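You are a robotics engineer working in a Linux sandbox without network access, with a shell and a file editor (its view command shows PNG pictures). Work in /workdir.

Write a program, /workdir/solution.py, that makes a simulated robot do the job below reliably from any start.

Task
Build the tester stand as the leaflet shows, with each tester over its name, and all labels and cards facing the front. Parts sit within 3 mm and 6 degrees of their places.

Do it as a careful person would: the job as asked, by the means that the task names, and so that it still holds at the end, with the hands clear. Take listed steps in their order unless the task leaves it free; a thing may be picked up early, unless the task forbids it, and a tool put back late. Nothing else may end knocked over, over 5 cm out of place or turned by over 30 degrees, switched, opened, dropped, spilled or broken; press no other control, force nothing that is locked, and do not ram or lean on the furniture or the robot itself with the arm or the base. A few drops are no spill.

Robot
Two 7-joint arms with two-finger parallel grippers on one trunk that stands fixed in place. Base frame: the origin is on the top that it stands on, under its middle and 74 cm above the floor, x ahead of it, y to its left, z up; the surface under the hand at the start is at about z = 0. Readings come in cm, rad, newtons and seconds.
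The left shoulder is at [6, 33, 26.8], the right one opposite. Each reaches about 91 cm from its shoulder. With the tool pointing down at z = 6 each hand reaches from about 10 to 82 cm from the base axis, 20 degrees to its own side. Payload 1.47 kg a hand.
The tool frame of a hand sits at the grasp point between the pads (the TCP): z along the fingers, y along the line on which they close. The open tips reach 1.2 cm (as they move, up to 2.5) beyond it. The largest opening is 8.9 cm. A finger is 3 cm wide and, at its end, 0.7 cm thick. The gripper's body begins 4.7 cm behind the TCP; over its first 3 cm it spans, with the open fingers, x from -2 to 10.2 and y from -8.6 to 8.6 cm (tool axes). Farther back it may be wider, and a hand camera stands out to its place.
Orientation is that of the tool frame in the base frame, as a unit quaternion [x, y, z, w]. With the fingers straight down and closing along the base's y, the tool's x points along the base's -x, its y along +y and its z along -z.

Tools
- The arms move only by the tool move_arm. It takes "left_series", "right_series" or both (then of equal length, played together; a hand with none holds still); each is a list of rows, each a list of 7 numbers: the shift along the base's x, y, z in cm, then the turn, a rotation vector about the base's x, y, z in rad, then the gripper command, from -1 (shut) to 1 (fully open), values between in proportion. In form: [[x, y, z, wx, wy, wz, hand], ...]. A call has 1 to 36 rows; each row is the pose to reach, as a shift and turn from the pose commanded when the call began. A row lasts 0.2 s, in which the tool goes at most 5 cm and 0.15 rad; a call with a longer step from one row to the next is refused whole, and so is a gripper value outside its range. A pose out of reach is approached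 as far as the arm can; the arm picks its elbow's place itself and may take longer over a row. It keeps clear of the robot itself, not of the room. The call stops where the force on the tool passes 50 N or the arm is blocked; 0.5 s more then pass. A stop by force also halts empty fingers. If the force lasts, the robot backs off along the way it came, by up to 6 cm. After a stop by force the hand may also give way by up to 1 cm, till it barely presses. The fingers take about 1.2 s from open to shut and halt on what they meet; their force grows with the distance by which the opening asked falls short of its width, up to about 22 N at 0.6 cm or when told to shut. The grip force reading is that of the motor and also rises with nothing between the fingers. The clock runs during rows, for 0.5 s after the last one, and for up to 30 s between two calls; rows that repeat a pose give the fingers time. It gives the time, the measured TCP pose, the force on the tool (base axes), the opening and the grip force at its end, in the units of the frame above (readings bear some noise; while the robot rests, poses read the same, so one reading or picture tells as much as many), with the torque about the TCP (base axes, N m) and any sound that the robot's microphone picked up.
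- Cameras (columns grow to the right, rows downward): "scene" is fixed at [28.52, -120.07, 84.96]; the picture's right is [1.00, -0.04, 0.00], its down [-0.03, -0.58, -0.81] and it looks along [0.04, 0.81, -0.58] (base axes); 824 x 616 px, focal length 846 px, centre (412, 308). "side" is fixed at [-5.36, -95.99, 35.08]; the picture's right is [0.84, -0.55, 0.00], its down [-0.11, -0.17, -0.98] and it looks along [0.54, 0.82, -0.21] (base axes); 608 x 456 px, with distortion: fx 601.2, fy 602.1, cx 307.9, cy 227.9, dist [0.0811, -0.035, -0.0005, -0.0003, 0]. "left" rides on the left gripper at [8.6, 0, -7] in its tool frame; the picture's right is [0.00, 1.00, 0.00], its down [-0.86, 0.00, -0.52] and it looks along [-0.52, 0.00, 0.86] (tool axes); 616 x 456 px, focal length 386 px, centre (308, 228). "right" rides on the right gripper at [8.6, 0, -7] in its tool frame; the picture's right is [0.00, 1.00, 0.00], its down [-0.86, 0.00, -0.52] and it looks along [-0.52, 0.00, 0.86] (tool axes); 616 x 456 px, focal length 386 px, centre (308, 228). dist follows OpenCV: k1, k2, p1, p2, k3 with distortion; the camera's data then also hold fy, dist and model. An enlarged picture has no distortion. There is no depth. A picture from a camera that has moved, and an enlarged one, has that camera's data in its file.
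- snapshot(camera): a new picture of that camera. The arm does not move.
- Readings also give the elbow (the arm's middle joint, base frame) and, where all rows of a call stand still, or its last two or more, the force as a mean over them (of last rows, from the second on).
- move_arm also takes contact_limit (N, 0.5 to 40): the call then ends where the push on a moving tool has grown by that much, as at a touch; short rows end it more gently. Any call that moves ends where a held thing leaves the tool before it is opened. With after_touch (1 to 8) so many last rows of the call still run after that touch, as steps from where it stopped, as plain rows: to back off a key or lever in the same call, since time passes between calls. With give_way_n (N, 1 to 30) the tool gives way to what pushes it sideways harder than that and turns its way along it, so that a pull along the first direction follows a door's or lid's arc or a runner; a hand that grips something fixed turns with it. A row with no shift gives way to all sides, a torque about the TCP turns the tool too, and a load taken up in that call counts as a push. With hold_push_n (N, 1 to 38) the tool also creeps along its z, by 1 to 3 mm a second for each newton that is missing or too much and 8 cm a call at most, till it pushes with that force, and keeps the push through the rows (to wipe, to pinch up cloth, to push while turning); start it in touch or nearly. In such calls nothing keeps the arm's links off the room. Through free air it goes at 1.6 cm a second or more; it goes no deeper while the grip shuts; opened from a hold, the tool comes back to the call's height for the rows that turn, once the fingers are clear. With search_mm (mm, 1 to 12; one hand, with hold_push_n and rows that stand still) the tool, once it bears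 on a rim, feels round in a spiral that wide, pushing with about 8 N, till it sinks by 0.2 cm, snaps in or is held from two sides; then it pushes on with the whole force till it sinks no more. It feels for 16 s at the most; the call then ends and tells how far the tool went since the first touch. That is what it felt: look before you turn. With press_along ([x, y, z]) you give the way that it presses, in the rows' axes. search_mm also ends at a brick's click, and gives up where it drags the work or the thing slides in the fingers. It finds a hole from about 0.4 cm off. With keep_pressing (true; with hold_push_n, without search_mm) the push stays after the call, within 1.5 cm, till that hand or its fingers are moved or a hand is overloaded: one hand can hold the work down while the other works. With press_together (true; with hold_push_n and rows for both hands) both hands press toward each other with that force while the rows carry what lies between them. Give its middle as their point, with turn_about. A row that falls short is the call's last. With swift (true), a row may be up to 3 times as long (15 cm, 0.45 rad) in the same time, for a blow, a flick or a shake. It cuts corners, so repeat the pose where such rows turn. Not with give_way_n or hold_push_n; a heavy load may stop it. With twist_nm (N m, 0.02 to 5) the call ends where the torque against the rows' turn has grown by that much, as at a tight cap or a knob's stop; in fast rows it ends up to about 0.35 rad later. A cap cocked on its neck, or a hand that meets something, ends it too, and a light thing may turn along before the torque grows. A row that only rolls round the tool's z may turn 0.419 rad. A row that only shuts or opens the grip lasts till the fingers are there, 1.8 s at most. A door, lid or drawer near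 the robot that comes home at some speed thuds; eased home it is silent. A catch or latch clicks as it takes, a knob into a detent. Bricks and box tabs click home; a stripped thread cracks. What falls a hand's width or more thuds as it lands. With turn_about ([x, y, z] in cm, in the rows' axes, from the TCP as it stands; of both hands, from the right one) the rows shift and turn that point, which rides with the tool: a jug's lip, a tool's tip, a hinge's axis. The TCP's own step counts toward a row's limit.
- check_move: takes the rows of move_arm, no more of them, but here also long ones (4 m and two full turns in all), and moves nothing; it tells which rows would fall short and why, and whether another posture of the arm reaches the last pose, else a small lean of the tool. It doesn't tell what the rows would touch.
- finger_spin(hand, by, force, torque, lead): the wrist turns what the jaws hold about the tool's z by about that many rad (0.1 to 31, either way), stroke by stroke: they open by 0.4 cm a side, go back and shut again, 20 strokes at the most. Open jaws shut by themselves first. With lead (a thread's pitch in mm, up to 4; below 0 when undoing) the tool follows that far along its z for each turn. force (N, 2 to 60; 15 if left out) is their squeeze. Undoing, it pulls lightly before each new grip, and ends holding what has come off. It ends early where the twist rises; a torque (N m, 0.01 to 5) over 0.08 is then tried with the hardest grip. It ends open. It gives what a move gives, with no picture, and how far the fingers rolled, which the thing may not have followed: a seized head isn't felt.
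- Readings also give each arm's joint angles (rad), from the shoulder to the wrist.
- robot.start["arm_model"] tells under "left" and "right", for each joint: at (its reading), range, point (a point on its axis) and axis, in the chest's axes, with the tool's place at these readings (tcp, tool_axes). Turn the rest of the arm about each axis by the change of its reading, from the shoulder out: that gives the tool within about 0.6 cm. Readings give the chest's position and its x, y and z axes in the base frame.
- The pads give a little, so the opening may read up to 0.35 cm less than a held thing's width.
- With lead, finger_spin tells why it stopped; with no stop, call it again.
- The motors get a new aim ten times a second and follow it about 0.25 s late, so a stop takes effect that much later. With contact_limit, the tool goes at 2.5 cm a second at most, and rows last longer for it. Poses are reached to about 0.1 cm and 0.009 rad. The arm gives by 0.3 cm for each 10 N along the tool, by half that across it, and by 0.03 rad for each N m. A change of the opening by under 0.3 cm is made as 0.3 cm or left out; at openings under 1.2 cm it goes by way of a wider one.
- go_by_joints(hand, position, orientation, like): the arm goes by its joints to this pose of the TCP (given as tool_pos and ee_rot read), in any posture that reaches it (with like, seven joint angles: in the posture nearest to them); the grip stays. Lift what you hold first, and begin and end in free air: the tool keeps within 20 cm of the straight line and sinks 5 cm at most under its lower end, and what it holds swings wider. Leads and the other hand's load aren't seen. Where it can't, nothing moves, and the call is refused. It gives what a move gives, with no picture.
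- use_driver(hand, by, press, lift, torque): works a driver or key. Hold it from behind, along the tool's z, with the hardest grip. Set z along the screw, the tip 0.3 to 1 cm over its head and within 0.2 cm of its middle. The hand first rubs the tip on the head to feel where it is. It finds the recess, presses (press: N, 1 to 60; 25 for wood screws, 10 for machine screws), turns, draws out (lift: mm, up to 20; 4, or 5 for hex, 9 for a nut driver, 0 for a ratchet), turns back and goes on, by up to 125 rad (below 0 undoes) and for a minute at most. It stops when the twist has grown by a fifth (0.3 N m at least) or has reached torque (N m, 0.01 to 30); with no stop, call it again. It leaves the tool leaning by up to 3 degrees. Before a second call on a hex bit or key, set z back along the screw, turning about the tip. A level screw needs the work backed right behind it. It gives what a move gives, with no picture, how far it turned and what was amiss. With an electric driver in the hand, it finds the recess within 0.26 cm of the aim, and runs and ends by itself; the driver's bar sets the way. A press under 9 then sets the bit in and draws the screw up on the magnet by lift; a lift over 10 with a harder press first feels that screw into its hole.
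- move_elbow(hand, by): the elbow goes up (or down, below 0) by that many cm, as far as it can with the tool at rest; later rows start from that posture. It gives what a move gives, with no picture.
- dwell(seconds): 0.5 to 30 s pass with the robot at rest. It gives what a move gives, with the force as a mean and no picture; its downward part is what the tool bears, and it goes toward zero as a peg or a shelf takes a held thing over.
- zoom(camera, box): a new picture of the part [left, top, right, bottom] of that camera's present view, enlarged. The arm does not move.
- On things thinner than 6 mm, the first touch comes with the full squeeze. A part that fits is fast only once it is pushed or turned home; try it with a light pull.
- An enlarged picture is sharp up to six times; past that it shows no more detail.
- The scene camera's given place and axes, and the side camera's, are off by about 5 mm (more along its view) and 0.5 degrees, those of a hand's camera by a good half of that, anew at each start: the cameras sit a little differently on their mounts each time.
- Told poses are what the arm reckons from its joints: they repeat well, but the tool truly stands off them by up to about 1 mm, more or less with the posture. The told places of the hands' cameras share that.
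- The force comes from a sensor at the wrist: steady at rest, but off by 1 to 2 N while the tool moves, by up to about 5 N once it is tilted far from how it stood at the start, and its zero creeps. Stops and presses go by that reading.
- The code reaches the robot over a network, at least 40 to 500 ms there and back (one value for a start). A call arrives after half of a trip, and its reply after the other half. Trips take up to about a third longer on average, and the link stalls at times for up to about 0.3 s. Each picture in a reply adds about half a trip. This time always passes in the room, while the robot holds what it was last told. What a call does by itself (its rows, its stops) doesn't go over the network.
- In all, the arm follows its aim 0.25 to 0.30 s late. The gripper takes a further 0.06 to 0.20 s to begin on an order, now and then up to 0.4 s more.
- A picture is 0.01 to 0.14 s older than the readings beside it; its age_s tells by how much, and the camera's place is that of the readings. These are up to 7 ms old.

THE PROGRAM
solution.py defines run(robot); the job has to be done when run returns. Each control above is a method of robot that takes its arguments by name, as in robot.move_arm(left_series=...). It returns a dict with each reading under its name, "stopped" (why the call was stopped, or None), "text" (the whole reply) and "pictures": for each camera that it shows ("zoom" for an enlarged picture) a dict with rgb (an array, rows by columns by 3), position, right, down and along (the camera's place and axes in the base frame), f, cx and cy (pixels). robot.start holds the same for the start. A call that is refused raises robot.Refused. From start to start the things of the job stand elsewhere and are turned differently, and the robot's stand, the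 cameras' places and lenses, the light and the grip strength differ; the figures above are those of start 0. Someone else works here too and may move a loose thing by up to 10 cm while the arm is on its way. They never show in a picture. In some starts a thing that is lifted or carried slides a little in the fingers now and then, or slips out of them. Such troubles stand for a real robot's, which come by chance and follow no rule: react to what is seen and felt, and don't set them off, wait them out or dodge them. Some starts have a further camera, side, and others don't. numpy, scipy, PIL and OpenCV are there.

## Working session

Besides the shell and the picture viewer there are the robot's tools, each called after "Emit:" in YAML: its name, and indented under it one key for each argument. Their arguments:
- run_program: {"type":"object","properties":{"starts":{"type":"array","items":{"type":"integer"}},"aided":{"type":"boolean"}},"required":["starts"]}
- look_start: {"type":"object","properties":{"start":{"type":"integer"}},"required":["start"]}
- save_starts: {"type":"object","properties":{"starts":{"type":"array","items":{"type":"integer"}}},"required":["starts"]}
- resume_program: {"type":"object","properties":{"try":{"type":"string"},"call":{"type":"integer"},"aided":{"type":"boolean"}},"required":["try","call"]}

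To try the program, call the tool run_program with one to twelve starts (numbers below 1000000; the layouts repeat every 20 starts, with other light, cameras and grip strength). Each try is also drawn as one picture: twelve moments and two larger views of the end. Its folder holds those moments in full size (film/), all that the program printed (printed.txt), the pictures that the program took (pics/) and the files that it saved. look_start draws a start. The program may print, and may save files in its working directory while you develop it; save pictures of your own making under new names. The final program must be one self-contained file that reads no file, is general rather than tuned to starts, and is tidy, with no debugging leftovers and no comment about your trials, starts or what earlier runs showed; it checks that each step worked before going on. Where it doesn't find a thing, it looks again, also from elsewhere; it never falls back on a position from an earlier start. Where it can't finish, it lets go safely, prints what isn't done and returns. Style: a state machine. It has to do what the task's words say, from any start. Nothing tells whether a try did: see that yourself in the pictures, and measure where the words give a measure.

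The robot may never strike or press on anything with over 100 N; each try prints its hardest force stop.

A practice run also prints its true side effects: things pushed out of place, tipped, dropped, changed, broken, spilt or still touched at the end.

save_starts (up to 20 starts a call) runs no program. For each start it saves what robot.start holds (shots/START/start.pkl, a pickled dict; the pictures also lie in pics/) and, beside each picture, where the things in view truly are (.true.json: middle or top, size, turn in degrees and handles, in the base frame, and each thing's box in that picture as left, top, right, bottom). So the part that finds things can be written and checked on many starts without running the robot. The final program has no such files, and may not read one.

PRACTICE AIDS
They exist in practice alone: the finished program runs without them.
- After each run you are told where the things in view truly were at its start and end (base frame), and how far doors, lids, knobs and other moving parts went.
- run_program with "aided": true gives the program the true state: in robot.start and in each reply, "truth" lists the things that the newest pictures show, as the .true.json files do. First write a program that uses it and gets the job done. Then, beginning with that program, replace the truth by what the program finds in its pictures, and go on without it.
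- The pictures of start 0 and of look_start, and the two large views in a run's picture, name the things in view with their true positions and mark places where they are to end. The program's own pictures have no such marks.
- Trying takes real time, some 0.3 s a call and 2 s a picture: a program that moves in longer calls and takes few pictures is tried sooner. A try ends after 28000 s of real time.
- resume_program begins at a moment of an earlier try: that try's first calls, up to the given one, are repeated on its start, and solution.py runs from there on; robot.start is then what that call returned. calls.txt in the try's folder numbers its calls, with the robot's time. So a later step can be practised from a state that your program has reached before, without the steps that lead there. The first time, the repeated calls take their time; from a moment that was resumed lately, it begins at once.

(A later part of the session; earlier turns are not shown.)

```bash
cd /workdir; cat src/f_robot.py src/g_find.py
```

```text
# ---------------------------------------------------------------- the robot

SIDES = ("left", "right")
ROWS_PER_CALL = 36
WRIST = 24.7
ELBOW_HEIGHT = 50.0


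class Trouble(Exception):
    """A step did not work as meant."""


def other(side):
    return SIDES[1 - SIDES.index(side)]


def wrapped(degrees):
    return (degrees + 180) % 360 - 180


def hand_yaw(tool):
    """The hand's turn about the vertical; 0 with its camera toward the robot."""
    return np.degrees(np.arctan2(-tool[0, 1], tool[1, 1]))


def hand_pose(at, yaw=0.0, lean=0.0):
    return pose(at) @ spin(EZ, yaw - 90) @ spin(EX, lean) @ FINGERS_DOWN


@dataclass
class Leg:
    """A straight move of the tool, during which it turns about the vertical by the given angle."""
    start: np.ndarray
    end: np.ndarray
    turn: float = 0.0

    def poses(self, shares):
        rest = step_between(self.start, pose(self.end[:3, 3], (spin(EZ, -self.turn) @ self.end)[:3, :3]))
        poses = [stepped(self.start, share * rest) for share in shares]
        for share, T in zip(shares, poses):
            T[:3, :3] = spin(EZ, share * self.turn)[:3, :3] @ T[:3, :3]
        return poses

    def count(self, cm, degrees):
        rest = apart(self.start, spin(EZ, -self.turn) @ self.end)[1]
        return int(max(apart(self.start, self.end)[0] / cm, (abs(self.turn) + rest) / degrees)) + 1

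    def even(self, cm, degrees):
        count = self.count(cm, degrees)
        return self.poses(np.arange(1, count + 1) / count)

    def eased(self, cm, degrees):
        count = self.count(cm, degrees)
        pace = np.minimum(1, (1 + np.minimum(np.arange(count + 2), np.arange(count + 2)[::-1])) / 3)
        return self.poses(np.cumsum(pace) / pace.sum()) + [self.end]


class Rig:
    """The two arms and their cameras."""

    def __init__(self, robot):
        self.robot, self.reply = robot, robot.start
        self.opening = {side: OPEN for side in SIDES}
        self.mount = {side: Mount() for side in SIDES}
        self.home_joints = dict.fromkeys(SIDES)
        self.lens, self.on_tool, self.shoulder, self.roll_sign = {}, {}, {}, {}
        for side in SIDES:
            self.lens[side] = View(robot.start["pictures"][side])
            self.on_tool[side] = inverse(self.tool(side)) @ self.lens[side].told
            model = robot.start["arm_model"][side]
            self.shoulder[side] = np.add(robot.start["chest position"], model["point"][0])
            self.roll_sign[side] = -np.sign(np.dot(model["axis"][6], self.tool(side)[:3, 2]))

    def tool(self, side):
        return pose(self.reply[side + "_tool_pos"], Rotation.from_quat(self.reply[side + "_ee_rot"]).as_matrix())

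    def home(self, side):
        return hand_pose((34, 1.45 * self.shoulder[side][1], 40), 60 * np.sign(self.shoulder[side][1]))

    def width(self, side):
        return float(np.clip(self.reply[side + "_grip_width"], 0, OPEN))

    def roll(self, side):
        return np.degrees(self.reply[side + "_joint angles"][6])

    def rows(self, side, start, poses):
        rows, last = [], np.zeros(3)
        for T in poses:
            step = step_between(start, T)
            options = step[3:] + 2 * np.pi * np.outer((0, -1, 1), unit(step[3:]))
            last = options[np.argmin(np.linalg.norm(options - last, axis=1))]
            rows.append([*map(float, step[:3]), *map(float, last), 2 * self.opening[side] / OPEN - 1])
        return rows

    def reaches(self, side, legs):
        poses = [T for leg in legs for T in leg.even(25, 50)]
        try:
            reply = self.robot.check_move(**{side + "_series": self.rows(side, self.tool(side), poses)})
        except self.robot.Refused:
            return False
        return "fall short" not in reply["text"]

    def play(self, side, poses, **options):
        """Moves through the poses, one a row. Returns why the arm stopped early, or None."""
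        start = self.tool(side)
        while poses:
            count = sum(1 for _ in itertools.takewhile(lambda T: apart(start, T)[1] < 165, poses[:ROWS_PER_CALL]))
            rows = self.rows(side, start, poses[:count])
            self.reply = self.robot.move_arm(**{side + "_series": rows}, **options)
            start, poses = poses[count - 1], poses[count:]
            if self.reply["stopped"]:
                return self.reply["stopped"]
            distance, angle = apart(start, self.tool(side))
            if distance > 0.8 or angle > 3:
                return "fell short"
        return None

    def follow(self, side, legs, pace=4.0):
        stopped = self.play(side, [T for leg in legs for T in leg.eased(pace, 7.5)])
        sag = ELBOW_HEIGHT - self.reply[side + "_elbow"][2]
        if sag > 8 and not stopped:
            self.reply = self.robot.move_elbow(hand=side, by=float(sag))
        return stopped

    def weight(self, side):
        return -self.reply[side + "_contact_force"][2]

    def feel(self, side, target, pace, force):
        """Goes straight to the target, pace cm a row, but no further than a touch."""
        return self.play(side, Leg(self.tool(side), target).even(pace, 3), contact_limit=force)

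    def in_home_posture(self, side):
        joints = self.home_joints[side]
        return joints is not None and np.abs(np.subtract(joints, self.reply[side + "_joint angles"])).max() < 0.2

    def take_home_posture(self, side):
        """Goes home by the joints, in a posture like the one that the arm had at the start."""
        home = self.home(side)
        try:
            self.reply = self.robot.go_by_joints(
                hand=side, position=home[:3, 3].tolist(), orientation=Rotation.from_matrix(home[:3, :3]).as_quat().tolist(),
                like=list(self.robot.start[side + "_joint angles"]))
        except self.robot.Refused as refusal:
            if apart(self.tool(side), home)[0] > 3:
                raise Trouble(f"the {side} arm can't get out of the way") from refusal
        self.home_joints[side] = self.reply[side + "_joint angles"]

    def grip(self, side, opening):
        self.opening[side] = opening
        self.play(side, [self.tool(side)])

    def viewpoint(self, side, target, distance, yaw, lean, off_axis=0.0):
        """The tool pose at which the camera has the target that far away, off_axis degrees from its middle."""
        turn = hand_pose((0, 0, 0), yaw, lean)
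        seen = carry(self.on_tool[side] @ spin(EX, off_axis), EZ * distance)
        return pose(target - carry(turn, seen)) @ turn

    def view(self, side, picture, error):
        hands = [Placed(self.tool(s), gripper_shape(self.width(s), s != side)) for s in SIDES]
        return View(picture, self.mount[side], error, hands)

    def snapshot(self, side, error=None):
        return self.view(side, self.robot.snapshot(camera=side)["pictures"][side], error)

    def close_up(self, side, points, margin=1.0, error=None):
        """An enlarged picture of what surrounds the points."""
        lens = self.lens[side]
        lens.told, lens.mount = self.tool(side) @ self.on_tool[side], self.mount[side]
        pixels, depth = lens.project(np.atleast_2d(points))
        pad = margin * lens.f / np.median(depth)
        low, high = np.clip([pixels.min(axis=0) - pad, pixels.max(axis=0) + pad], 0, lens.size)
        size = lens.size * np.clip(np.max((high - low) / lens.size), 1 / 6, 1)
        if size[0] > 0.9 * lens.size[0]:
            return self.snapshot(side, error)
        corner = np.clip((low + high - size) / 2, 0, lens.size - size)
        reply = self.robot.zoom(camera=side, box=[int(v) for v in (*corner, *(corner + size))])
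        return self.view(side, reply["pictures"]["zoom"], error)


# ---------------------------------------------------------------- finding things

WORK_AREA = np.array([8.0, -62.0]), np.array([48.0, 62.0])
GRID, SEARCH_RADIUS = 0.5, 22.0
DIRECTIONS = 8
TIPS = (15, 30, 42, 54, 64, 73, 82, 90, 98, 107, 118, 135, 180)
INKED, BLANK = 0.045, 0.025


def colour_match(rgb, colour):
    """How well shares of white match a colour, in light or shade."""
    level = np.maximum(rgb.max(axis=-1), 0.02)
    tint = np.linalg.norm(rgb / level[..., None] - np.divide(colour, max(colour)), axis=-1)
    return np.exp(-0.5 * ((tint / 0.14) ** 2 + (np.log(level / max(colour)) / 0.5) ** 2))


def in_sight(view, points, others):
    seen = view.within(view.project(points)[0], 2)
    for other in [*view.hands, *others]:
        seen &= ~other.hides(points, view.eye, 0.05)
    return seen


def has_colours(views, thing, others):
    """Whether the pictures have a thing's colours where they should."""
    matches = []
    for view in views if thing.colours else ():
        local = thing.shape.surface(carry(inverse(thing.T), view.eye))
        local = local[in_sight(view, carry(thing.T, local), [other for other in others if isinstance(other, Part)])]
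        rgb = sample(view.blurred(1.4), view.project(carry(thing.T, local))[0]) / view.mount.white
        matches += list(np.max([colour_match(rgb, colour) * shown for colour, shown in thing.paint(local)], axis=0))
    return len(matches) < 3 or np.mean(matches) > 0.3


def direction_bins(normals):
    return np.arctan2(normals[..., 1], normals[..., 0]) / np.pi * DIRECTIONS


def edge_nearness(view, known):
    """For each direction, how near each pixel is to an edge across it that no known thing explains."""
    image = 16 * np.sqrt(cv2.GaussianBlur(view.rgb, (0, 0), 1.0))
    slopes = np.stack([cv2.Sobel(image, cv2.CV_32F, 1, 0), cv2.Sobel(image, cv2.CV_32F, 0, 1)])
    strongest = np.linalg.norm(slopes, axis=0).argmax(axis=-1)
    dx, dy = np.take_along_axis(slopes, strongest[None, ..., None], -1)[..., 0]
    edges = cv2.Canny(dx.astype(np.int16), dy.astype(np.int16), 10, 22, L2gradient=True)
    for thing in known:
        for pixel in EdgeMatch(view, thing, 0.2, known).pixels:
            cv2.circle(edges, [int(v + 0.5) for v in pixel], 2, 0, -1)
    direction, near = direction_bins(np.dstack([dx, dy])), []
    for k in range(DIRECTIONS):
        across = np.abs((direction - k + DIRECTIONS / 2) % DIRECTIONS - DIRECTIONS / 2) < 1
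        distance = cv2.distanceTransform(np.uint8(~((edges > 0) & across)), cv2.DIST_L2, 3)
        near.append(np.exp(-0.5 * (np.minimum(distance, 20) / 2.5) ** 2))
    return np.array(near) - 0.4 * np.mean(near, axis=0)


class Clues:
    """Rates how well one picture shows a thing at a pose T, moved by each of many shifts."""

    def __init__(self, view, thing, known):
        self.view, self.thing, self.nearness = view, thing, edge_nearness(view, known)
        self.matches = {colour: colour_match(view.blurred(1.4) / view.mount.white, colour) for colour in thing.colours}

    def pixels(self, points, shifts):
        """Rows and columns of the shifted points, and which of them are in the picture."""
        camera = self.view.camera
        x, y, z = np.float32(carry(inverse(camera), points).T)[:, None] + np.float32(shifts @ camera[:3, :3]).T[..., None]
        scale = np.float32(self.view.f) / np.maximum(z, 1)
        column, row = ((v * scale + float(middle + 0.5)).astype(np.int32) for v, middle in zip((x, y), self.view.centre))
        inside = (column > 0) & (column < self.view.size[0]) & (row > 0) & (row < self.view.size[1])
        return row * inside, column * inside, inside

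    def colour(self, T, shifts):
        if not self.matches:
            return np.ones(len(shifts))
        local = self.thing.shape.surface(carry(inverse(T), self.view.eye))
        row, column, inside = self.pixels(carry(T, local), shifts)
        likeness = np.max([self.matches[colour][row, column] * shown for colour, shown in self.thing.paint(local)], axis=0)
        return np.minimum(1, 1.5 * (likeness * inside).sum(axis=1) / max(len(local), 1))

    def outline(self, T, shifts):
        local, across, weight = self.thing.shape.contour(carry(inverse(T), self.view.eye), self.view.f)
        some = np.searchsorted(np.cumsum(weight), (np.arange(60) + 0.5) / 60 * weight.sum())
        direction = np.round(direction_bins(across[some] @ T[:3, :3].T @ self.view.camera[:3, :3])).astype(int)
        row, column, inside = self.pixels(carry(T, local[some]), shifts)
        return (self.nearness[direction % DIRECTIONS, row, column] * inside).mean(axis=1)


class Terrain:
    """The heights of what a part may come to rest on, or against, around a place."""

    CELL, CELLS = 0.25, 300

    def __init__(self, middle, things):
        self.middle, self.heights = middle[:2], np.zeros((self.CELLS, self.CELLS), np.float32)
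        boxes = [carry(thing.T, box_corners(*box)) for thing in things for box in thing.shape.boxes]
        for corners in sorted(boxes, key=lambda corners: corners[:, 2].max()):
            outline = cv2.convexHull(self.cells(corners[:, :2] - self.middle) + self.CELLS // 2)
            cv2.fillConvexPoly(self.heights, outline, float(corners[:, 2].max()))
        self.beside = cv2.dilate(self.heights, np.ones((5, 5), np.uint8))

    def cells(self, offsets):
        return np.round(offsets / self.CELL).astype(np.int32)

    def rests(self, thing, T, offsets):
        """Of the level offsets from a pose T, those at which a thing is at rest, each with the height for that."""
        skin = carry(T, thing.skin) - (*self.middle, 0)
        skin = skin[np.argsort(skin[:, 2])]
        tiles = np.round(skin[:, :2] / max(1.2, thing.height / 7))
        under = skin[np.unique(tiles, axis=0, return_index=True)[1]]
        index = ((self.cells(offsets) + self.CELLS // 2) @ [1, self.CELLS])[:, None] + self.cells(under[:, :2]) @ [1, self.CELLS]
        height = (self.heights.take(index) - np.float32(under[:, 2])).max(axis=1)
        touches = height[:, None] + np.float32(under[:, 2]) - self.beside.take(index) < 0.6
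        along = under[:, :2] @ unit(T[:2, 2])
        steady = touches[:, along < 0.3].any(axis=1) & touches[:, along > -0.3].any(axis=1)
        return np.c_[offsets, height][steady]


def attitudes(thing, fallen):
    """The ways in which a thing may be turned, with its middle over the origin."""
    if not isinstance(thing, Part):
        return [spin(EZ, yaw) for yaw in range(-132, -47, 3)]
    if fallen:
        rolls = (0, 90) if thing.stands_alone and isinstance(thing.shape, Blocks) else (0,)
        turns = [spin(EZ, yaw) @ spin(EX, tip) @ spin(EZ, roll)
                 for yaw, tip, roll in itertools.product(range(0, 360, 8), TIPS, rolls)
                 if tip <= 90 or not thing.reversible]
    else:
        turns = [spin(EZ, yaw) for yaw in range(0, 180, 12) if thing.stands_alone]
    return [turn @ shift(z=-thing.height / 2) for turn in turns]


def guesses(views, thing, kit, near, fallen):
    """The poses around a place at which the pictures seem to show a thing, the likeliest first."""
    known = kit.things(thing)
    clues, terrain = [Clues(view, thing, known) for view in views], Terrain(near, known)
    steps = np.arange(-SEARCH_RADIUS, SEARCH_RADIUS + GRID, GRID)
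    offsets = np.array(list(itertools.product(steps, steps)))
    offsets = offsets[np.all((offsets + near[:2] > WORK_AREA[0]) & (offsets + near[:2] < WORK_AREA[1]), axis=1)]
    options = [(T, np.zeros((1, 3)), 0.2) for T in kit.sockets(thing)]
    for T in (shift(*near[:2]) @ T for T in attitudes(thing, fallen)):
        shifts = terrain.rests(thing, T, offsets) if isinstance(thing, Part) else np.pad(offsets, ((0, 0), (0, 1)))
        options.append((T, shifts, 0.0))
    rated = []
    for T, shifts, bonus in options:
        colour = np.mean([clue.colour(T, shifts) for clue in clues], axis=0)
        shifts, colour = shifts[colour > 0.35], colour[colour > 0.35]
        if len(shifts):
            scores = bonus + colour * np.mean([clue.outline(T, shifts) for clue in clues], axis=0)
            rated += [(scores[i], pose(shifts[i]) @ T) for i in np.argsort(-scores)[:6]]
    taken = []
    for score, T in sorted(rated, key=lambda entry: -entry[0]):
        if score > 0.15 and all(thing.displacement(T, other) > 0.9 for other in taken):
            taken.append(T)
            yield T


def ink(view, part, others):
    """The contrast of fine detail on the face that a part turns to the camera; None if it is hidden."""
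    eye = carry(inverse(part.T), view.eye)
    points = carry(part.T, part.label_points(-np.sign(eye[1]), 64))
    seen = in_sight(view, points.reshape(-1, 3), others).reshape(64, 64)
    seen = cv2.erode(np.uint8(seen), np.ones((9, 9), np.uint8)) > 0
    if seen.mean() < 0.4 or abs(unit(eye - EZ * part.height / 2)[1]) < 0.15:
        return None
    face = np.log(sample(view.blurred(0.7), view.project(points)[0]).mean(axis=-1) + 10)
    detail = cv2.GaussianBlur(face, (0, 0), 1.2) - cv2.GaussianBlur(face, (0, 0), 1.2, sigmaY=5)
    return np.percentile(np.abs(detail[seen]), 80)


def shows_print(view, part, others):
    """Whether the face that a part turns to the camera bears its writing; None if that is unclear."""
    contrast = ink(view, part, others)
    return None if contrast is None or BLANK < contrast < INKED else bool(contrast >= INKED)
```

```bash
cd /workdir; cat src/h_plan.py src/i_move.py
```

```text
# ---------------------------------------------------------------- planning

TIGHT, ROOMY = 0.3, 1.5
HOVER_GAP = 0.5
CARRY_GAP, SAG = 3.2, 1.5
OVER_TESTERS = 12.5
RELAY_COST = 2.0


def clearance(points, things, enough=3.0):
    """The least distance from the points to the table and the things, up to enough."""
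    least = min(enough, points[:, 2].min())
    low, high = points.min(axis=0) - enough, points.max(axis=0) + enough
    for thing in things:
        corners = carry(thing.T, thing.corners)
        if np.all(corners.max(axis=0) > low) and np.all(corners.min(axis=0) < high):
            local = carry(inverse(thing.T), points)
            local = local[box_distance(local, *thing.shape.bounds) < least]
            if len(local):
                least = min(least, thing.shape.distance(local).min())
    return least


def approach_clearance(tool, opening, things):
    """How near the gripper comes to anything as it goes straight down to the tool pose."""
    points = carry(tool, gripper_skin(opening))
    points = points[points[:, 2] < 23]
    least = clearance(points, things)
    for lift in (1.5, 3, 5, 7.5, 10, 13):
        if least > 0:
            least = min(least, clearance(points + EZ * lift, things))
    return least


@dataclass
class Load:
    """A part in a hand: its pose in the tool frame now and when it was gripped, and where it was taken from."""
    part: Part
    grasp: Grasp
    held: np.ndarray
    gripped: np.ndarray
    origin: np.ndarray


@dataclass
class Plan:
    """Which hand takes a part from a pose, how, and where it sets it down.

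    That is its seat, or else a place from which one of the sequels can take it there.
    """
    side: str
    grasp: Grasp
    start: np.ndarray
    goal: np.ndarray
    cost: float
    sequels: list = ()
    in_reach: bool = None

    @property
    def final(self):
        return not self.sequels


def cheapest(plans):
    return sorted((plan for plan in plans if plan.cost < np.inf), key=lambda plan: plan.cost)


class Planner:
    def __init__(self, rig, kit):
        self.rig, self.kit = rig, kit

    def stretch_cost(self, side, tool):
        """Grows where the arm is too folded or too stretched for a pose."""
        wrist = carry(tool, -EZ * WRIST)
        distance = np.linalg.norm(wrist - self.rig.shoulder[side])
        columns = np.array([shoulder[:2] for shoulder in self.rig.shoulder.values()])
        gap = np.linalg.norm(carry(tool, gripper_skin(3.0, 3.0))[:, None, :2] - columns, axis=-1).min()
        if not 19 < distance < 71 or gap < 5.5:
            return np.inf
        return (max(0, 28 - distance) / 5 + max(0, distance - 62) / 5 + max(0, 9 - gap) / 3
                + max(0, abs(self.easy_roll(side, tool)) - 160) / 50)

    def easy_roll(self, side, tool):
        """The wrist's roll at a pose with the elbow up; it is at its ends with the camera toward the elbow."""
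        reach = carry(tool, -EZ * WRIST) - self.rig.shoulder[side]
        forearm = np.degrees(np.arctan2(reach[1], reach[0])) - 15 * np.sign(self.rig.shoulder[side][1])
        return wrapped(180 + self.rig.roll_sign[side] * (hand_yaw(tool) - forearm))

    def turns(self, side, start, end, roll):
        """The ways to turn from start to end, each with the wrist's roll after it, the likeliest first."""
        easy = self.easy_roll(side, end)
        nearest = wrapped(hand_yaw(end) - hand_yaw(start))
        options = []
        for turn in (nearest, nearest - 360, nearest + 360):
            rough = roll + self.rig.roll_sign[side] * turn
            options.append((turn, rough + wrapped(easy - rough)))
        return sorted((option for option in options if abs(option[1]) < 215),
                      key=lambda option: abs(option[0]) + 12 * max(0, abs(option[1]) - 170))

    def route(self, start, end, turn, opening, load=None):
        """Up, across and down again, as low as leaves room for the hand and for its load, even if that sags."""
        hand, things = gripper_skin(round(opening, 1), 1.5), self.kit.obstacles(load and load.part)

        def room_at(T):
            cargo = [carry(raised(T, -sag) @ load.held, load.part.skin) for sag in (0, SAG)] if load else []
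            return clearance(np.vstack([carry(T, hand), *cargo]), things)

        room = ROOMY if load else min(ROOMY, room_at(start) - 0.05, room_at(end) - 0.05)
        across = Leg(start, end, turn)
        for level in np.arange(max(start[2, 3], end[2, 3]), 55, 1.5):
            if all(room_at(T) >= room for T in [across.start, *across.even(1.5, 7)]):
                break
            across, room = Leg(raised(start, level - start[2, 3]), raised(end, level - end[2, 3]), turn), ROOMY
        legs = [Leg(start, across.start), across, Leg(across.end, end)]
        return [leg for leg in legs if leg is across or apart(leg.start, leg.end)[0] > 0.05]

    def routes(self, side, end, load=None):
        start = self.rig.tool(side)
        for turn, _ in self.turns(side, start, end, self.rig.roll(side)):
            yield self.route(start, end, turn, self.rig.width(side), load)

    def lift_height(self, part, T):
        """How far a part has to rise from a pose to be clear of a holder, socket or pocket there."""
        skin = carry(T, part.skin)
        for lift in np.arange(CARRY_GAP, 14, 0.5):
            if clearance(skin + EZ * (lift - SAG), self.kit.things(part)) > ROOMY:
                return lift
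        return CARRY_GAP + part.depth

    def hover(self, part, T, grasp):
        """The pose above a grasp at which the fingers are clear of the part and of any tester beside it."""
        tool = T @ grasp.tool
        tips = carry(tool, gripper_skin(grasp.approach_opening, 1.5))[:, 2].min()
        return raised(tool, max(carry(T, part.corners)[:, 2].max() + 2.5, OVER_TESTERS) - tips)

    def grasp_costs(self, part, T, grasp, opening):
        """For each hand, how awkward it is to hold a part at a pose and to come and go there."""
        tool = T @ grasp.tool
        if tool[2, 2] > -0.45 or abs(tool[2, 1]) > 0.5:
            return np.full(2, np.inf)
        costs = np.array([self.stretch_cost(side, tool) for side in SIDES]) + 3 * abs(tool[2, 1])
        if costs.min() == np.inf:
            return costs
        things = self.kit.obstacles(part)
        room = min(approach_clearance(tool, opening, things), clearance(carry(tool, gripper_skin(grasp.width)), things))
        return costs + (2.5 * max(0, 1.0 - room) if room > TIGHT else np.inf)

    def seats(self, part):
        seat = self.kit.stand.T @ part.seat
        return [seat] if part.label else [seat, seat @ spin(EZ, 180)]

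    def endings(self, part, holds):
        """The grasps with which a part can be seated: each with the seat and the costs for both hands."""
        found = []
        for grasp, seat in itertools.product(holds, self.seats(part)):
            costs = self.grasp_costs(part, raised(seat, part.drop), grasp, grasp.release_opening)
            if costs.min() < np.inf:
                found.append((grasp, seat, costs + grasp.cost + 0.5 * max(0, (seat @ grasp.tool)[0, 0] + 0.5)))
        return sorted(found, key=lambda ending: ending[2].min())

    def free_spots(self, part):
        """Level places, on the boards or the table, with room around them."""
        kit, spots = self.kit, []
        places = [kit.stand.T @ shift(x, y) for x in (-6, 0, 6) for y in (-10.5, 10.0)]
        if kit.tester_board.known:
            places += [kit.tester_board.T @ shift(x, y, 0.6) for x in (-5.5, 0, 5.5) for y in (-4.5, 0, 4.5)]
        if kit.card_board.known:
            places.append(kit.card_board.T @ shift(z=0.8))
        for place in places:
            radius = np.hypot(*part.corners[0, :2]) + 0.8
            disc = np.vstack([oval(r, r, 2, np.arange(16) * np.pi / 8) for r in (radius / 2, radius)])
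            if clearance(carry(place, np.c_[disc, np.full(len(disc), 0.4)]), kit.obstacles(part)) > 0.3:
                spots.append(place[:3, 3])
        return spots

    def direct_plans(self, part, start, endings):
        return cheapest(Plan(side, grasp, start, seat, cost) for grasp, seat, put in endings
                        for side, cost in zip(SIDES, put + self.grasp_costs(part, start, grasp, grasp.approach_opening)))

    def relay_plans(self, part, starts, holds, fee):
        """Plans that stand a part somewhere from where a hand can take it to its seat."""
        takes = [(start, grasp, grasp.cost + self.grasp_costs(part, start, grasp, grasp.approach_opening))
                 for start, grasp in itertools.product(starts, holds)]
        takes = sorted((take for take in takes if take[2].min() < np.inf), key=lambda take: take[2].min())
        endings, stops = self.endings(part, part.grasps)[:5], []
        for at, turn in itertools.product(self.free_spots(part) if takes else [], (0, -45, 45, -90, 90)):
            goal = pose(at) @ spin(EZ, turn - 90)
            sequels = self.direct_plans(part, goal, endings)[:3]
            if sequels:
                stops.append((sequels[0].cost + abs(turn) / 180, goal, sequels))
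        stops.sort(key=lambda stop: stop[0])
        return [Plan(side, grasp, start, goal, fee + after + cost / 2, sequels)
                for (after, goal, sequels), (start, grasp, take) in itertools.product(stops[:20], takes[:12])
                for side, cost in zip(SIDES, take + self.grasp_costs(part, goal, grasp, grasp.release_opening))]

    def plans(self, part, relays):
        """All ways to get a part to its seat or nearer to it, the best first, given the relays that it has had."""
        holds = part.grasps + part.low_grasps * part.fallen
        starts = [part.T] + [part.T @ shift(z=part.height) @ spin(EX, 180)] * (part.reversible and part.fallen)
        endings, fee = self.endings(part, holds), RELAY_COST * (1 + 2 * relays)
        plans = cheapest(plan for start in starts for plan in self.direct_plans(part, start, endings))
        limit = fee + 1 + min((put.min() for _, _, put in endings), default=0)
        good = [plan for plan in plans if plan.cost < limit][:8]
        yield from good
        plans = plans[len(good):] + (self.relay_plans(part, starts, holds, fee) if part.stands_alone else [])
        yield from cheapest(plans)[:60]

    def workable(self, part, plan):
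        """Whether the arms, from where they are, can go through a plan and through one of its sequels."""
        return (plan.final or any(self.in_reach(part, sequel) for sequel in plan.sequels)) and self.in_reach(part, plan)

    def in_reach(self, part, plan):
        if plan.in_reach is None:
            plan.in_reach = any(self.rig.reaches(plan.side, legs) for legs in self.rehearsals(part, plan))
        return plan.in_reach

    def rehearsals(self, part, plan):
        """The whole way of the hand through a plan, for each way in which its wrist might turn."""
        side, grasp = plan.side, plan.grasp
        here, hover, take = self.rig.tool(side), self.hover(part, plan.start, grasp), plan.start @ grasp.tool
        lifted = raised(take, self.lift_height(part, plan.start))
        put = raised(plan.goal, plan.final * part.drop) @ grasp.tool
        above = raised(plan.goal, CARRY_GAP + plan.final * part.depth) @ grasp.tool
        load = Load(part, grasp, inverse(grasp.tool), inverse(grasp.tool), plan.start)
        for turn, roll in self.turns(side, here, hover, self.rig.roll(side)):
            legs = self.route(here, hover, turn, grasp.approach_opening) + [Leg(hover, take), Leg(take, lifted)]
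            for onward, _ in self.turns(side, lifted, above, roll):
                yield legs + self.route(lifted, above, onward, grasp.width, load) + [Leg(above, put)]


# ---------------------------------------------------------------- getting about

LOOK_FLOOR = 20.0


def bearing_merit(target, azimuth, elevation):
    """Rates a camera's place by how nearly it lies in a direction from the target (azimuth 0: in front)."""
    wanted = carry(spin(EZ, azimuth) @ spin(EY, elevation), -EX)
    return lambda eye: -np.degrees(np.arccos(np.clip(unit(eye - target) @ wanted, -1, 1))) / 15


class Mover:
    """Takes the hands along planned routes, the idle one out of the other's way."""

    def __init__(self, rig, planner):
        self.rig, self.planner = rig, planner
        self.working = None

    def hand(self, side):
        return Thing("hand", gripper_shape(self.rig.width(side), True), self.rig.tool(side))

    def go(self, side, end, load=None):
        """Returns whether there was a way."""
        for legs in self.planner.routes(side, end, load):
            if self.in_the_way(side, legs, load):
                if self.working == other(side):
                    continue
                self.park(other(side))
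            if self.make_room(side, legs) if load else self.rig.reaches(side, legs):
                stopped = self.rig.follow(side, legs)
                if stopped:
                    raise Trouble(f"the {side} hand was stopped on its way: {stopped}")
                return True
        return False

    def make_room(self, side, legs):
        """Returns whether an arm can follow the legs, if need be after parking the other one."""
        if self.rig.reaches(side, legs):
            return True
        self.park(other(side))
        return self.rig.reaches(side, legs)

    def in_the_way(self, side, legs, load):
        """Whether the other hand is near a route."""
        points = gripper_skin(round(self.rig.width(side), 1), 3.0)
        if load:
            points = np.vstack([points, carry(load.held, load.part.corners)])
        swept = np.vstack([carry(T, points) for leg in legs for T in leg.even(4, 15)])
        hand, room = self.hand(other(side)), 3.0 if self.working == other(side) else 8.0
        return hand.shape.distance(carry(inverse(hand.T), swept)).min() < room

    def park(self, side):
        rig, here, home = self.rig, self.rig.tool(side), self.rig.home(side)
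        if apart(here, home)[0] > 3:
            legs = next((legs for legs in self.planner.routes(side, home) if rig.reaches(side, legs)), None)
            rig.follow(side, legs or [Leg(here, raised(here, max(0.0, 36 - here[2, 3])))])
        if not rig.in_home_posture(side):
            if rig.tool(side)[2, 3] < 28:
                raise Trouble(f"the {side} hand can't rise")
            rig.take_home_posture(side)

    def vantages(self, side, target, distance, merit):
        """Tool poses, well above the work, from which the camera has the target in its middle."""
        planner, found = self.planner, []
        obstacles = planner.kit.obstacles() + [self.hand(other(side))] * (self.working == other(side))
        for yaw, lean in itertools.product(range(-135, 136, 15), (-30, -15, 0, 10, 20, 30)):
            tool = self.rig.viewpoint(side, target, distance, yaw, lean, 4)
            cost = planner.stretch_cost(side, tool) + abs(yaw) / 400
            if cost < np.inf:
                found.append((cost - merit(carry(tool, self.rig.on_tool[side][:3, 3])), tool))
        for _, tool in sorted(found, key=lambda entry: entry[0]):
            points = carry(tool, gripper_skin(round(self.rig.width(side), 1), 3.0))
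            if points[:, 2].min() > LOOK_FLOOR and clearance(points, obstacles, 5.0) > 3.5:
                yield tool

    def look(self, side, target, distance, merit):
        """Brings a camera to the best place that it can reach. Returns whether it reached any."""
        return any(self.go(side, tool) for tool in itertools.islice(self.vantages(side, target, distance, merit), 8))

    def nudge(self, side, target):
        """Corrects the tool's pose finely: a small lift on the way frees the joints of their friction."""
        here = self.rig.tool(side)
        way = Leg(raised(here, 0.3), raised(target, 0.4)).even(1.0, 3)
        stopped = self.rig.play(side, way + [way[-1], raised(target, 0.15), target, target])
        if stopped:
            raise Trouble(f"the {side} hand was stopped in a small move: {stopped}")
```

```bash
cd /workdir; cat src/j_eyes.py
```

```text
# ---------------------------------------------------------------- looking

SEEN, FOUND, FAIR, SURE = 0.65, 0.72, 0.82, 0.9
MOUNT_ERROR = [0.3, 0.3, 0.6, 0.3, 0.3, 0.3]
ARM_ERROR = [0.05, 0.05, 0.05, 0.07, 0.07, 0.07]
ARMS_APART = [0.1, 0.1, 0.1, 0.12, 0.12, 0.12]
SOCKETED = [0.1, 0.1, 0.04, 0.4, 0.4, 1.0]
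STANDING = [1.0, 1.0, 0.04, 0.2, 0.2, 10]
RESTING = [1.0, 1.0, 0.3, 4, 4, 10]
TUMBLED = [0.5, 0.5, 0.5, 8, 8, 8]
STAND_ERROR = [0.3, 0.3, 0.1, 0.15, 0.15, 1.0]
SEAT_PLAY = [0.03, 0.03, 0.02, 0.3, 0.3, 0.5]
SLOT_PLAY, SLOT_LEAN = [0.1, 0.03, 0.02, 1.0, 0.3, 0.5], 4.0
MATE_ERROR = [0.1, 0.1, 0.05, 1.0, 1.0, 1.0]
GRIP_ERROR = [0.3, 0.08, 0.3, 0.7, 3.0, 2.0]
WIDE, NARROW = (1.0, 0.6, 0.3, 0.15, 0.1), (0.3, 0.15, 0.1)
SAGS = (0.0, 0.5, 1.0, 1.5, 2.0, 2.5)
SWINGS = (-6, 6, -14, 14, -25, 25)


def nearer_first(place):
    return SIDES if place[1] > 0 else SIDES[::-1]


class Eyes:
    """Keeps the poses of the things true to what the hands' cameras show."""

    def __init__(self, rig, kit, mover):
        self.rig, self.kit, self.mover = rig, kit, mover

    def picture(self, side, thing, margin=2.0, error=None):
        return self.rig.close_up(side, carry(thing.T, thing.corners), margin, error)

    def settle(self, thing, views, spread, reaches):
        """Fits a thing to pictures, of which the last is trusted most."""
        free = {thing: spread, **{view.error: (ARM_ERROR, view.told) for view in views[:-1]}}
        free.update({view.error: (MOUNT_ERROR, view.told) for view in views if view.mount.white is None})
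        for view in views:
            view.error.T = np.eye(4)
        fit(views, [thing], free, reaches, self.kit.things(thing))

    def ways_to_rest(self, thing):
        """How a thing may rest near its pose, the most bound first: each a pose and its likely error."""
        if isinstance(thing, Part) and thing.fallen:
            rolls = (0, 90, 45) if thing.reversible else (0,)
            return [(thing.T @ spin(EZ, roll), (TUMBLED, pose(thing.middle()))) for roll in rolls]
        ways = [(socket @ spin(EZ, 180 * (socket[:3, 0] @ thing.T[:3, 0] < 0)), SOCKETED)
                for socket in self.kit.sockets(thing) if apart(socket, thing.T)[0] < 1.0]
        ways.append((levelled(thing.T, self.kit.floor(thing, thing.middle())), STANDING))
        return ways + [(thing.T, (RESTING, pose(thing.middle())))] * isinstance(thing, Part)

    def best_rest(self, thing, views, rating):
        """Gives a thing the pose nearby that explains the pictures best. Returns its rating."""
        best, best_pose = 0.0, thing.T
        for (thing.T, spread), reaches in itertools.product(self.ways_to_rest(thing), (NARROW, WIDE)):
            self.settle(thing, views, spread, reaches)
            score = rating()
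            if score > best + 0.03:
                best, best_pose = score, thing.T
            if best > SURE:
                break
        thing.T = best_pose
        return best

    def track(self, side, thing):
        """Refines a thing's pose from where the hand is. Returns whether it is about where it was thought."""
        view, before, others = self.picture(side, thing), thing.T, self.kit.things(thing)
        for views in [thing.views[-2:] + [view]] + [[view]] * bool(thing.views):
            score = self.best_rest(thing, views, lambda: min(support([v], thing, others) for v in views))
            if score > SEEN and thing.displacement(before, thing.T) < 1.0 and has_colours([view], thing, others):
                thing.views = views
                self.kit.follow_stand()
                return True
            thing.T = before
        return False

    def overlook(self, sides, at, azimuth=0.0, elevation=72.0):
        """Brings the camera of one of the sides over a place. Returns that side, or None."""
        at = np.array([at[0], at[1], 3.0])
        return next((side for side in sides if self.mover.look(side, at, 42, bearing_merit(at, azimuth, elevation))), None)

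    def scan(self, sides, at):
        """Pictures of a place from three directions."""
        sides = (self.overlook(sides, at, *bearing) for bearing in ((-55, 58), (55, 58), (0, 72)))
        return [self.rig.snapshot(side) for side in sides if side]

    def search(self, thing, views, near):
        """Looks for a thing in pictures of a place. Returns whether it is there."""
        before, others = thing.T, self.kit.things(thing)
        best, best_pose = FOUND, None
        for fallen in (False, True)[:1 + isinstance(thing, Part)]:
            for thing.T in itertools.islice(guesses(views, thing, self.kit, near, fallen), 8) if best < FAIR else ():
                score = self.best_rest(thing, views, lambda: support(views, thing, others, least=0.45))
                if score > best and has_colours(views, thing, others):
                    best, best_pose = score, thing.T
                if best > SURE:
                    break
        if best_pose is None:
            thing.T = before
            return False
        thing.T, thing.known = best_pose, True
        thing.views = [view for view in views if support([view], thing, others, least=0.45) > FOUND]
        if isinstance(thing, Part) and thing.displacement(before, thing.T) > 0.6:
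            thing.on_stand = None
        self.kit.follow_stand()
        return True

    def has_strayed(self, thing, views):
        """Whether the pictures show the place of a thing well, and show that it is not there."""
        others = self.kit.things(thing)
        matches = [EdgeMatch(view, thing, 0.3, others) for view in views]
        clear = [match.view for match in matches if match.weight.sum() > 0.4 * match.whole]
        return bool(clear) and (support(clear, thing, others, 0.2) < 0.45 or not has_colours(clear, thing, others))

    def take_stock(self, sides, at, *but):
        """Looks a place over and finds anew what has strayed there. Returns the pictures."""
        views = self.scan(sides, at)
        for thing in self.kit.things(*but):
            if self.has_strayed(thing, views):
                self.search(thing, views, thing.middle())
        return views

    def hunt(self, thing, near, sides=None):
        """Searches for a thing around a place, and then all over the table."""
        thing.known = False
        everywhere = [np.array([27.0, y, 0]) for y in (-28, 0, 28)]
        for place in [near] + sorted(everywhere, key=lambda place: abs(place[1] - near[1])):
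            views = self.take_stock(sides or nearer_first(place), place)
            if views and self.search(thing, views, place):
                return views
        raise Trouble(f"the {thing.name} is not to be seen")

    def find(self, thing, sides=None):
        """Finds a thing where it was, or else wherever it is."""
        near = thing.middle() if thing.known else self.kit.likely_place(thing)
        side = thing.known and self.overlook(sides or nearer_first(near), near)
        if not (side and self.track(side, thing)):
            self.hunt(thing, near, sides)

    def calibrate(self, side):
        """Finds how a camera sits on its hand, from views of the stand from several sides."""
        stand, mount, views = self.kit.stand, self.rig.mount[side], []
        middle = carry(stand.T, EZ * STAND_TOP)
        for azimuth, elevation, distance in ((0, 82, 34), (-75, 58, 35), (0, 50, 38), (75, 58, 35)):
            if self.mover.look(side, middle, distance, bearing_merit(middle, azimuth, elevation)):
                views.append(self.picture(side, stand, 1.5))
        for errors, reaches in (({}, WIDE), ({view.error: (ARM_ERROR, view.told) for view in views}, NARROW[1:])):
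            stand.T = levelled(stand.T, 0.0)
            fit(views, [stand], {stand: [1.0, 1.0, 0.03, 0.02, 0.02, 3.0], mount: MOUNT_ERROR, **errors}, reaches)
        if len(views) < 3 or min(support([view], stand) for view in views) < SEEN:
            return False
        plain = carry(stand.T, list(itertools.product((-7, -4, 4, 7), (-3, 3), [STAND_TOP])))
        mount.white = np.median(np.vstack([sample(view.rgb, view.project(plain)[0]) for view in views]), axis=0)
        stand.views = []
        return True

    def face_merit(self, part):
        """Rates a camera's place by how well it sees one of a part's two faces."""
        others = self.kit.things(part)

        def merit(eye):
            ray = unit(carry(inverse(part.T), eye) - EZ * part.height / 2)
            points = carry(part.T, part.label_points(-np.sign(ray[1]), 3))
            hidden = np.any([thing.hides(points.reshape(-1, 3), eye, 0.3) for thing in others], axis=0)
            return 6 * abs(ray[1]) * (1 - 1.5 * hidden.mean())
        return merit

    def read_label(self, part):
        """Turns a part's frame so that its front is the printed face. Returns whether it could tell."""
        for side in nearer_first(part.middle()):
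            if self.mover.look(side, part.middle(), 38, self.face_merit(part)) and self.track(side, part):
                printed = shows_print(part.views[-1], part, self.kit.things(part))
                if printed is not None:
                    from_front = carry(inverse(part.T), part.views[-1].eye)[1] < 0
                    part.T = part.T @ spin(EZ, 0 if printed == from_front else 180)
                    return True
        return False

    def watch_seat(self, watcher, part, azimuth):
        """Brings the free hand's camera to where it sees a part over its seat. Returns whether it could."""
        stand = self.kit.stand
        mouth = carry(stand.T @ part.seat, EZ * (part.depth + 1))
        keys = carry(raised(stand.T @ part.seat, part.depth + 0.3), part.corners[::2] * [1.05, 1.05, 0])
        blockers = self.kit.things(part, stand, *self.kit.posts) + [self.mover.hand(other(watcher))]
        outward = -np.sign(self.rig.shoulder[watcher][1])
        bearing = bearing_merit(mouth, heading(stand.T) + 90 + outward * (90 - azimuth), 40)

        def merit(eye):
            return bearing(eye) - 4 * np.any([thing.hides(keys, eye, 0.1) for thing in blockers], axis=0).mean()
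        return self.mover.look(watcher, mouth, 40, merit)

    def seat_pictures(self, side, part):
        """Pictures of a part and its seat from one place: a wide one and close ones of what has to meet."""
        error, stand = Placed(), self.kit.stand
        mouth = raised(stand.T @ part.seat, part.depth)
        groups = np.split(part.corners[::2], 2 if part is self.kit.header else 1)
        whole = np.vstack([carry(part.T, part.corners), carry(stand.T, stand.corners)])
        return [self.rig.close_up(side, whole, 1.0, error)] + [
            self.rig.close_up(side, np.vstack([carry(part.T, group), carry(mouth, group)]), 3.0, error)
            for group in groups]

    def fit_load(self, tool, load, views):
        """Finds how a part lies in the fingers, where it may have slid. Returns whether it is there."""
        part, others, spread = load.part, self.kit.things(load.part), (GRIP_ERROR, tool)
        sagged = [raised(tool @ load.gripped, -sag) for sag in SAGS]
        score = best_fit(views, part, [(T, spread, NARROW) for T in [tool @ load.held, *sagged]], others, 0.96)
        if score < FAIR:
            tips = tool @ shift(z=finger_tip(load.grasp.width) - 1)
            swung = [tips @ spin(EY, swing) @ inverse(tips) @ T for swing in (0, *SWINGS) for T in sagged[::2]]
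            tries = [(part.T, spread, NARROW[2:])] + [(T, spread, WIDE[1:]) for T in swung]
            score = best_fit(views, part, tries, others, FAIR)
        if score < SEEN:
            part.T = tool @ load.held
        load.held = inverse(tool) @ part.T
        return score >= SEEN

    def check_load(self, side, load):
        """Looks whether a hand still holds its part, and how."""
        tool = self.rig.tool(side)
        load.part.T = tool @ load.held
        return self.fit_load(tool, load, [self.picture(side, load.part, 3.0)])

    def measure_load(self, side, load, azimuths):
        """Measures a held part against the stand with both hands' cameras. Returns whether both were seen."""
        kit, rig, part, stand = self.kit, self.rig, load.part, self.kit.stand
        tool = rig.tool(side)
        part.T, stand.T = tool @ load.held, levelled(stand.T, 0.0)
        watched = [view for azimuth in azimuths if self.watch_seat(other(side), part, azimuth)
                   for view in self.seat_pictures(other(side), part)]
        views = watched + self.seat_pictures(side, part)
        free = {stand: STAND_ERROR, part: (GRIP_ERROR, tool), **{view.error: (ARMS_APART, view.told) for view in watched}}
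        mates = [mate for mate in kit.mates(part) if mate.seated]
        fit(views, [stand], {holder: free[holder] for holder in free if holder is not part}, WIDE, kit.things(stand))
        kit.follow_stand()
        if support(views, stand, kit.things(stand)) < SEEN:
            raise Trouble("the stand has moved")
        if not self.fit_load(tool, load, views):
            return False
        free.update({mate: MATE_ERROR for mate in mates})
        fit(views, [stand, part, *mates], free, NARROW[1:], kit.things())
        for mate in mates:
            mate.on_stand = inverse(stand.T) @ mate.T
        kit.follow_stand()
        load.held, stand.views = inverse(tool) @ part.T, []
        return True

    def measure_seated(self, parts, views):
        """Measures parts that stand in their seats. Returns those that the pictures show there."""
        kit, stand = self.kit, self.kit.stand
        fit(views, [stand], {view.error: (ARMS_APART, view.told) for view in views}, NARROW, kit.things(stand))
        return [part for part in parts if self.fit_seated(part, views) > SEEN]

    def fit_seated(self, part, views):
        """Fits a part within the play of its seat, unless the pictures clearly show it elsewhere."""
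        seat, others = self.kit.seat_line(part, part.T), self.kit.things(part)
        leans = (0, -SLOT_LEAN, SLOT_LEAN) if part is self.kit.ticket else (0,)
        play = SLOT_PLAY if part is self.kit.ticket else SEAT_PLAY
        snug = best_fit(views, part, [(seat @ spin(EX, lean), play, NARROW) for lean in leans], others, SURE)
        if snug < FAIR:
            in_seat = part.T
            loose = best_fit(views, part, [(seat, RESTING, WIDE)], others, SURE)
            if loose > snug + 0.2:
                return loose
            part.T = in_seat
        return snug

    def front_pictures(self, parts):
        """Pictures of the stand and of parts on it, from the front left and the front right."""
        stand, views = self.kit.stand, []
        middle = carry(stand.T, EZ * 7)
        for side, azimuth in zip(SIDES, (-28, 28)):
            if self.mover.look(side, middle, 44, bearing_merit(middle, heading(stand.T) + 90 + azimuth, 42)):
                error = Placed()
                views += [self.picture(side, thing, 2.5, error) for thing in (stand, *parts)]
        return views
```

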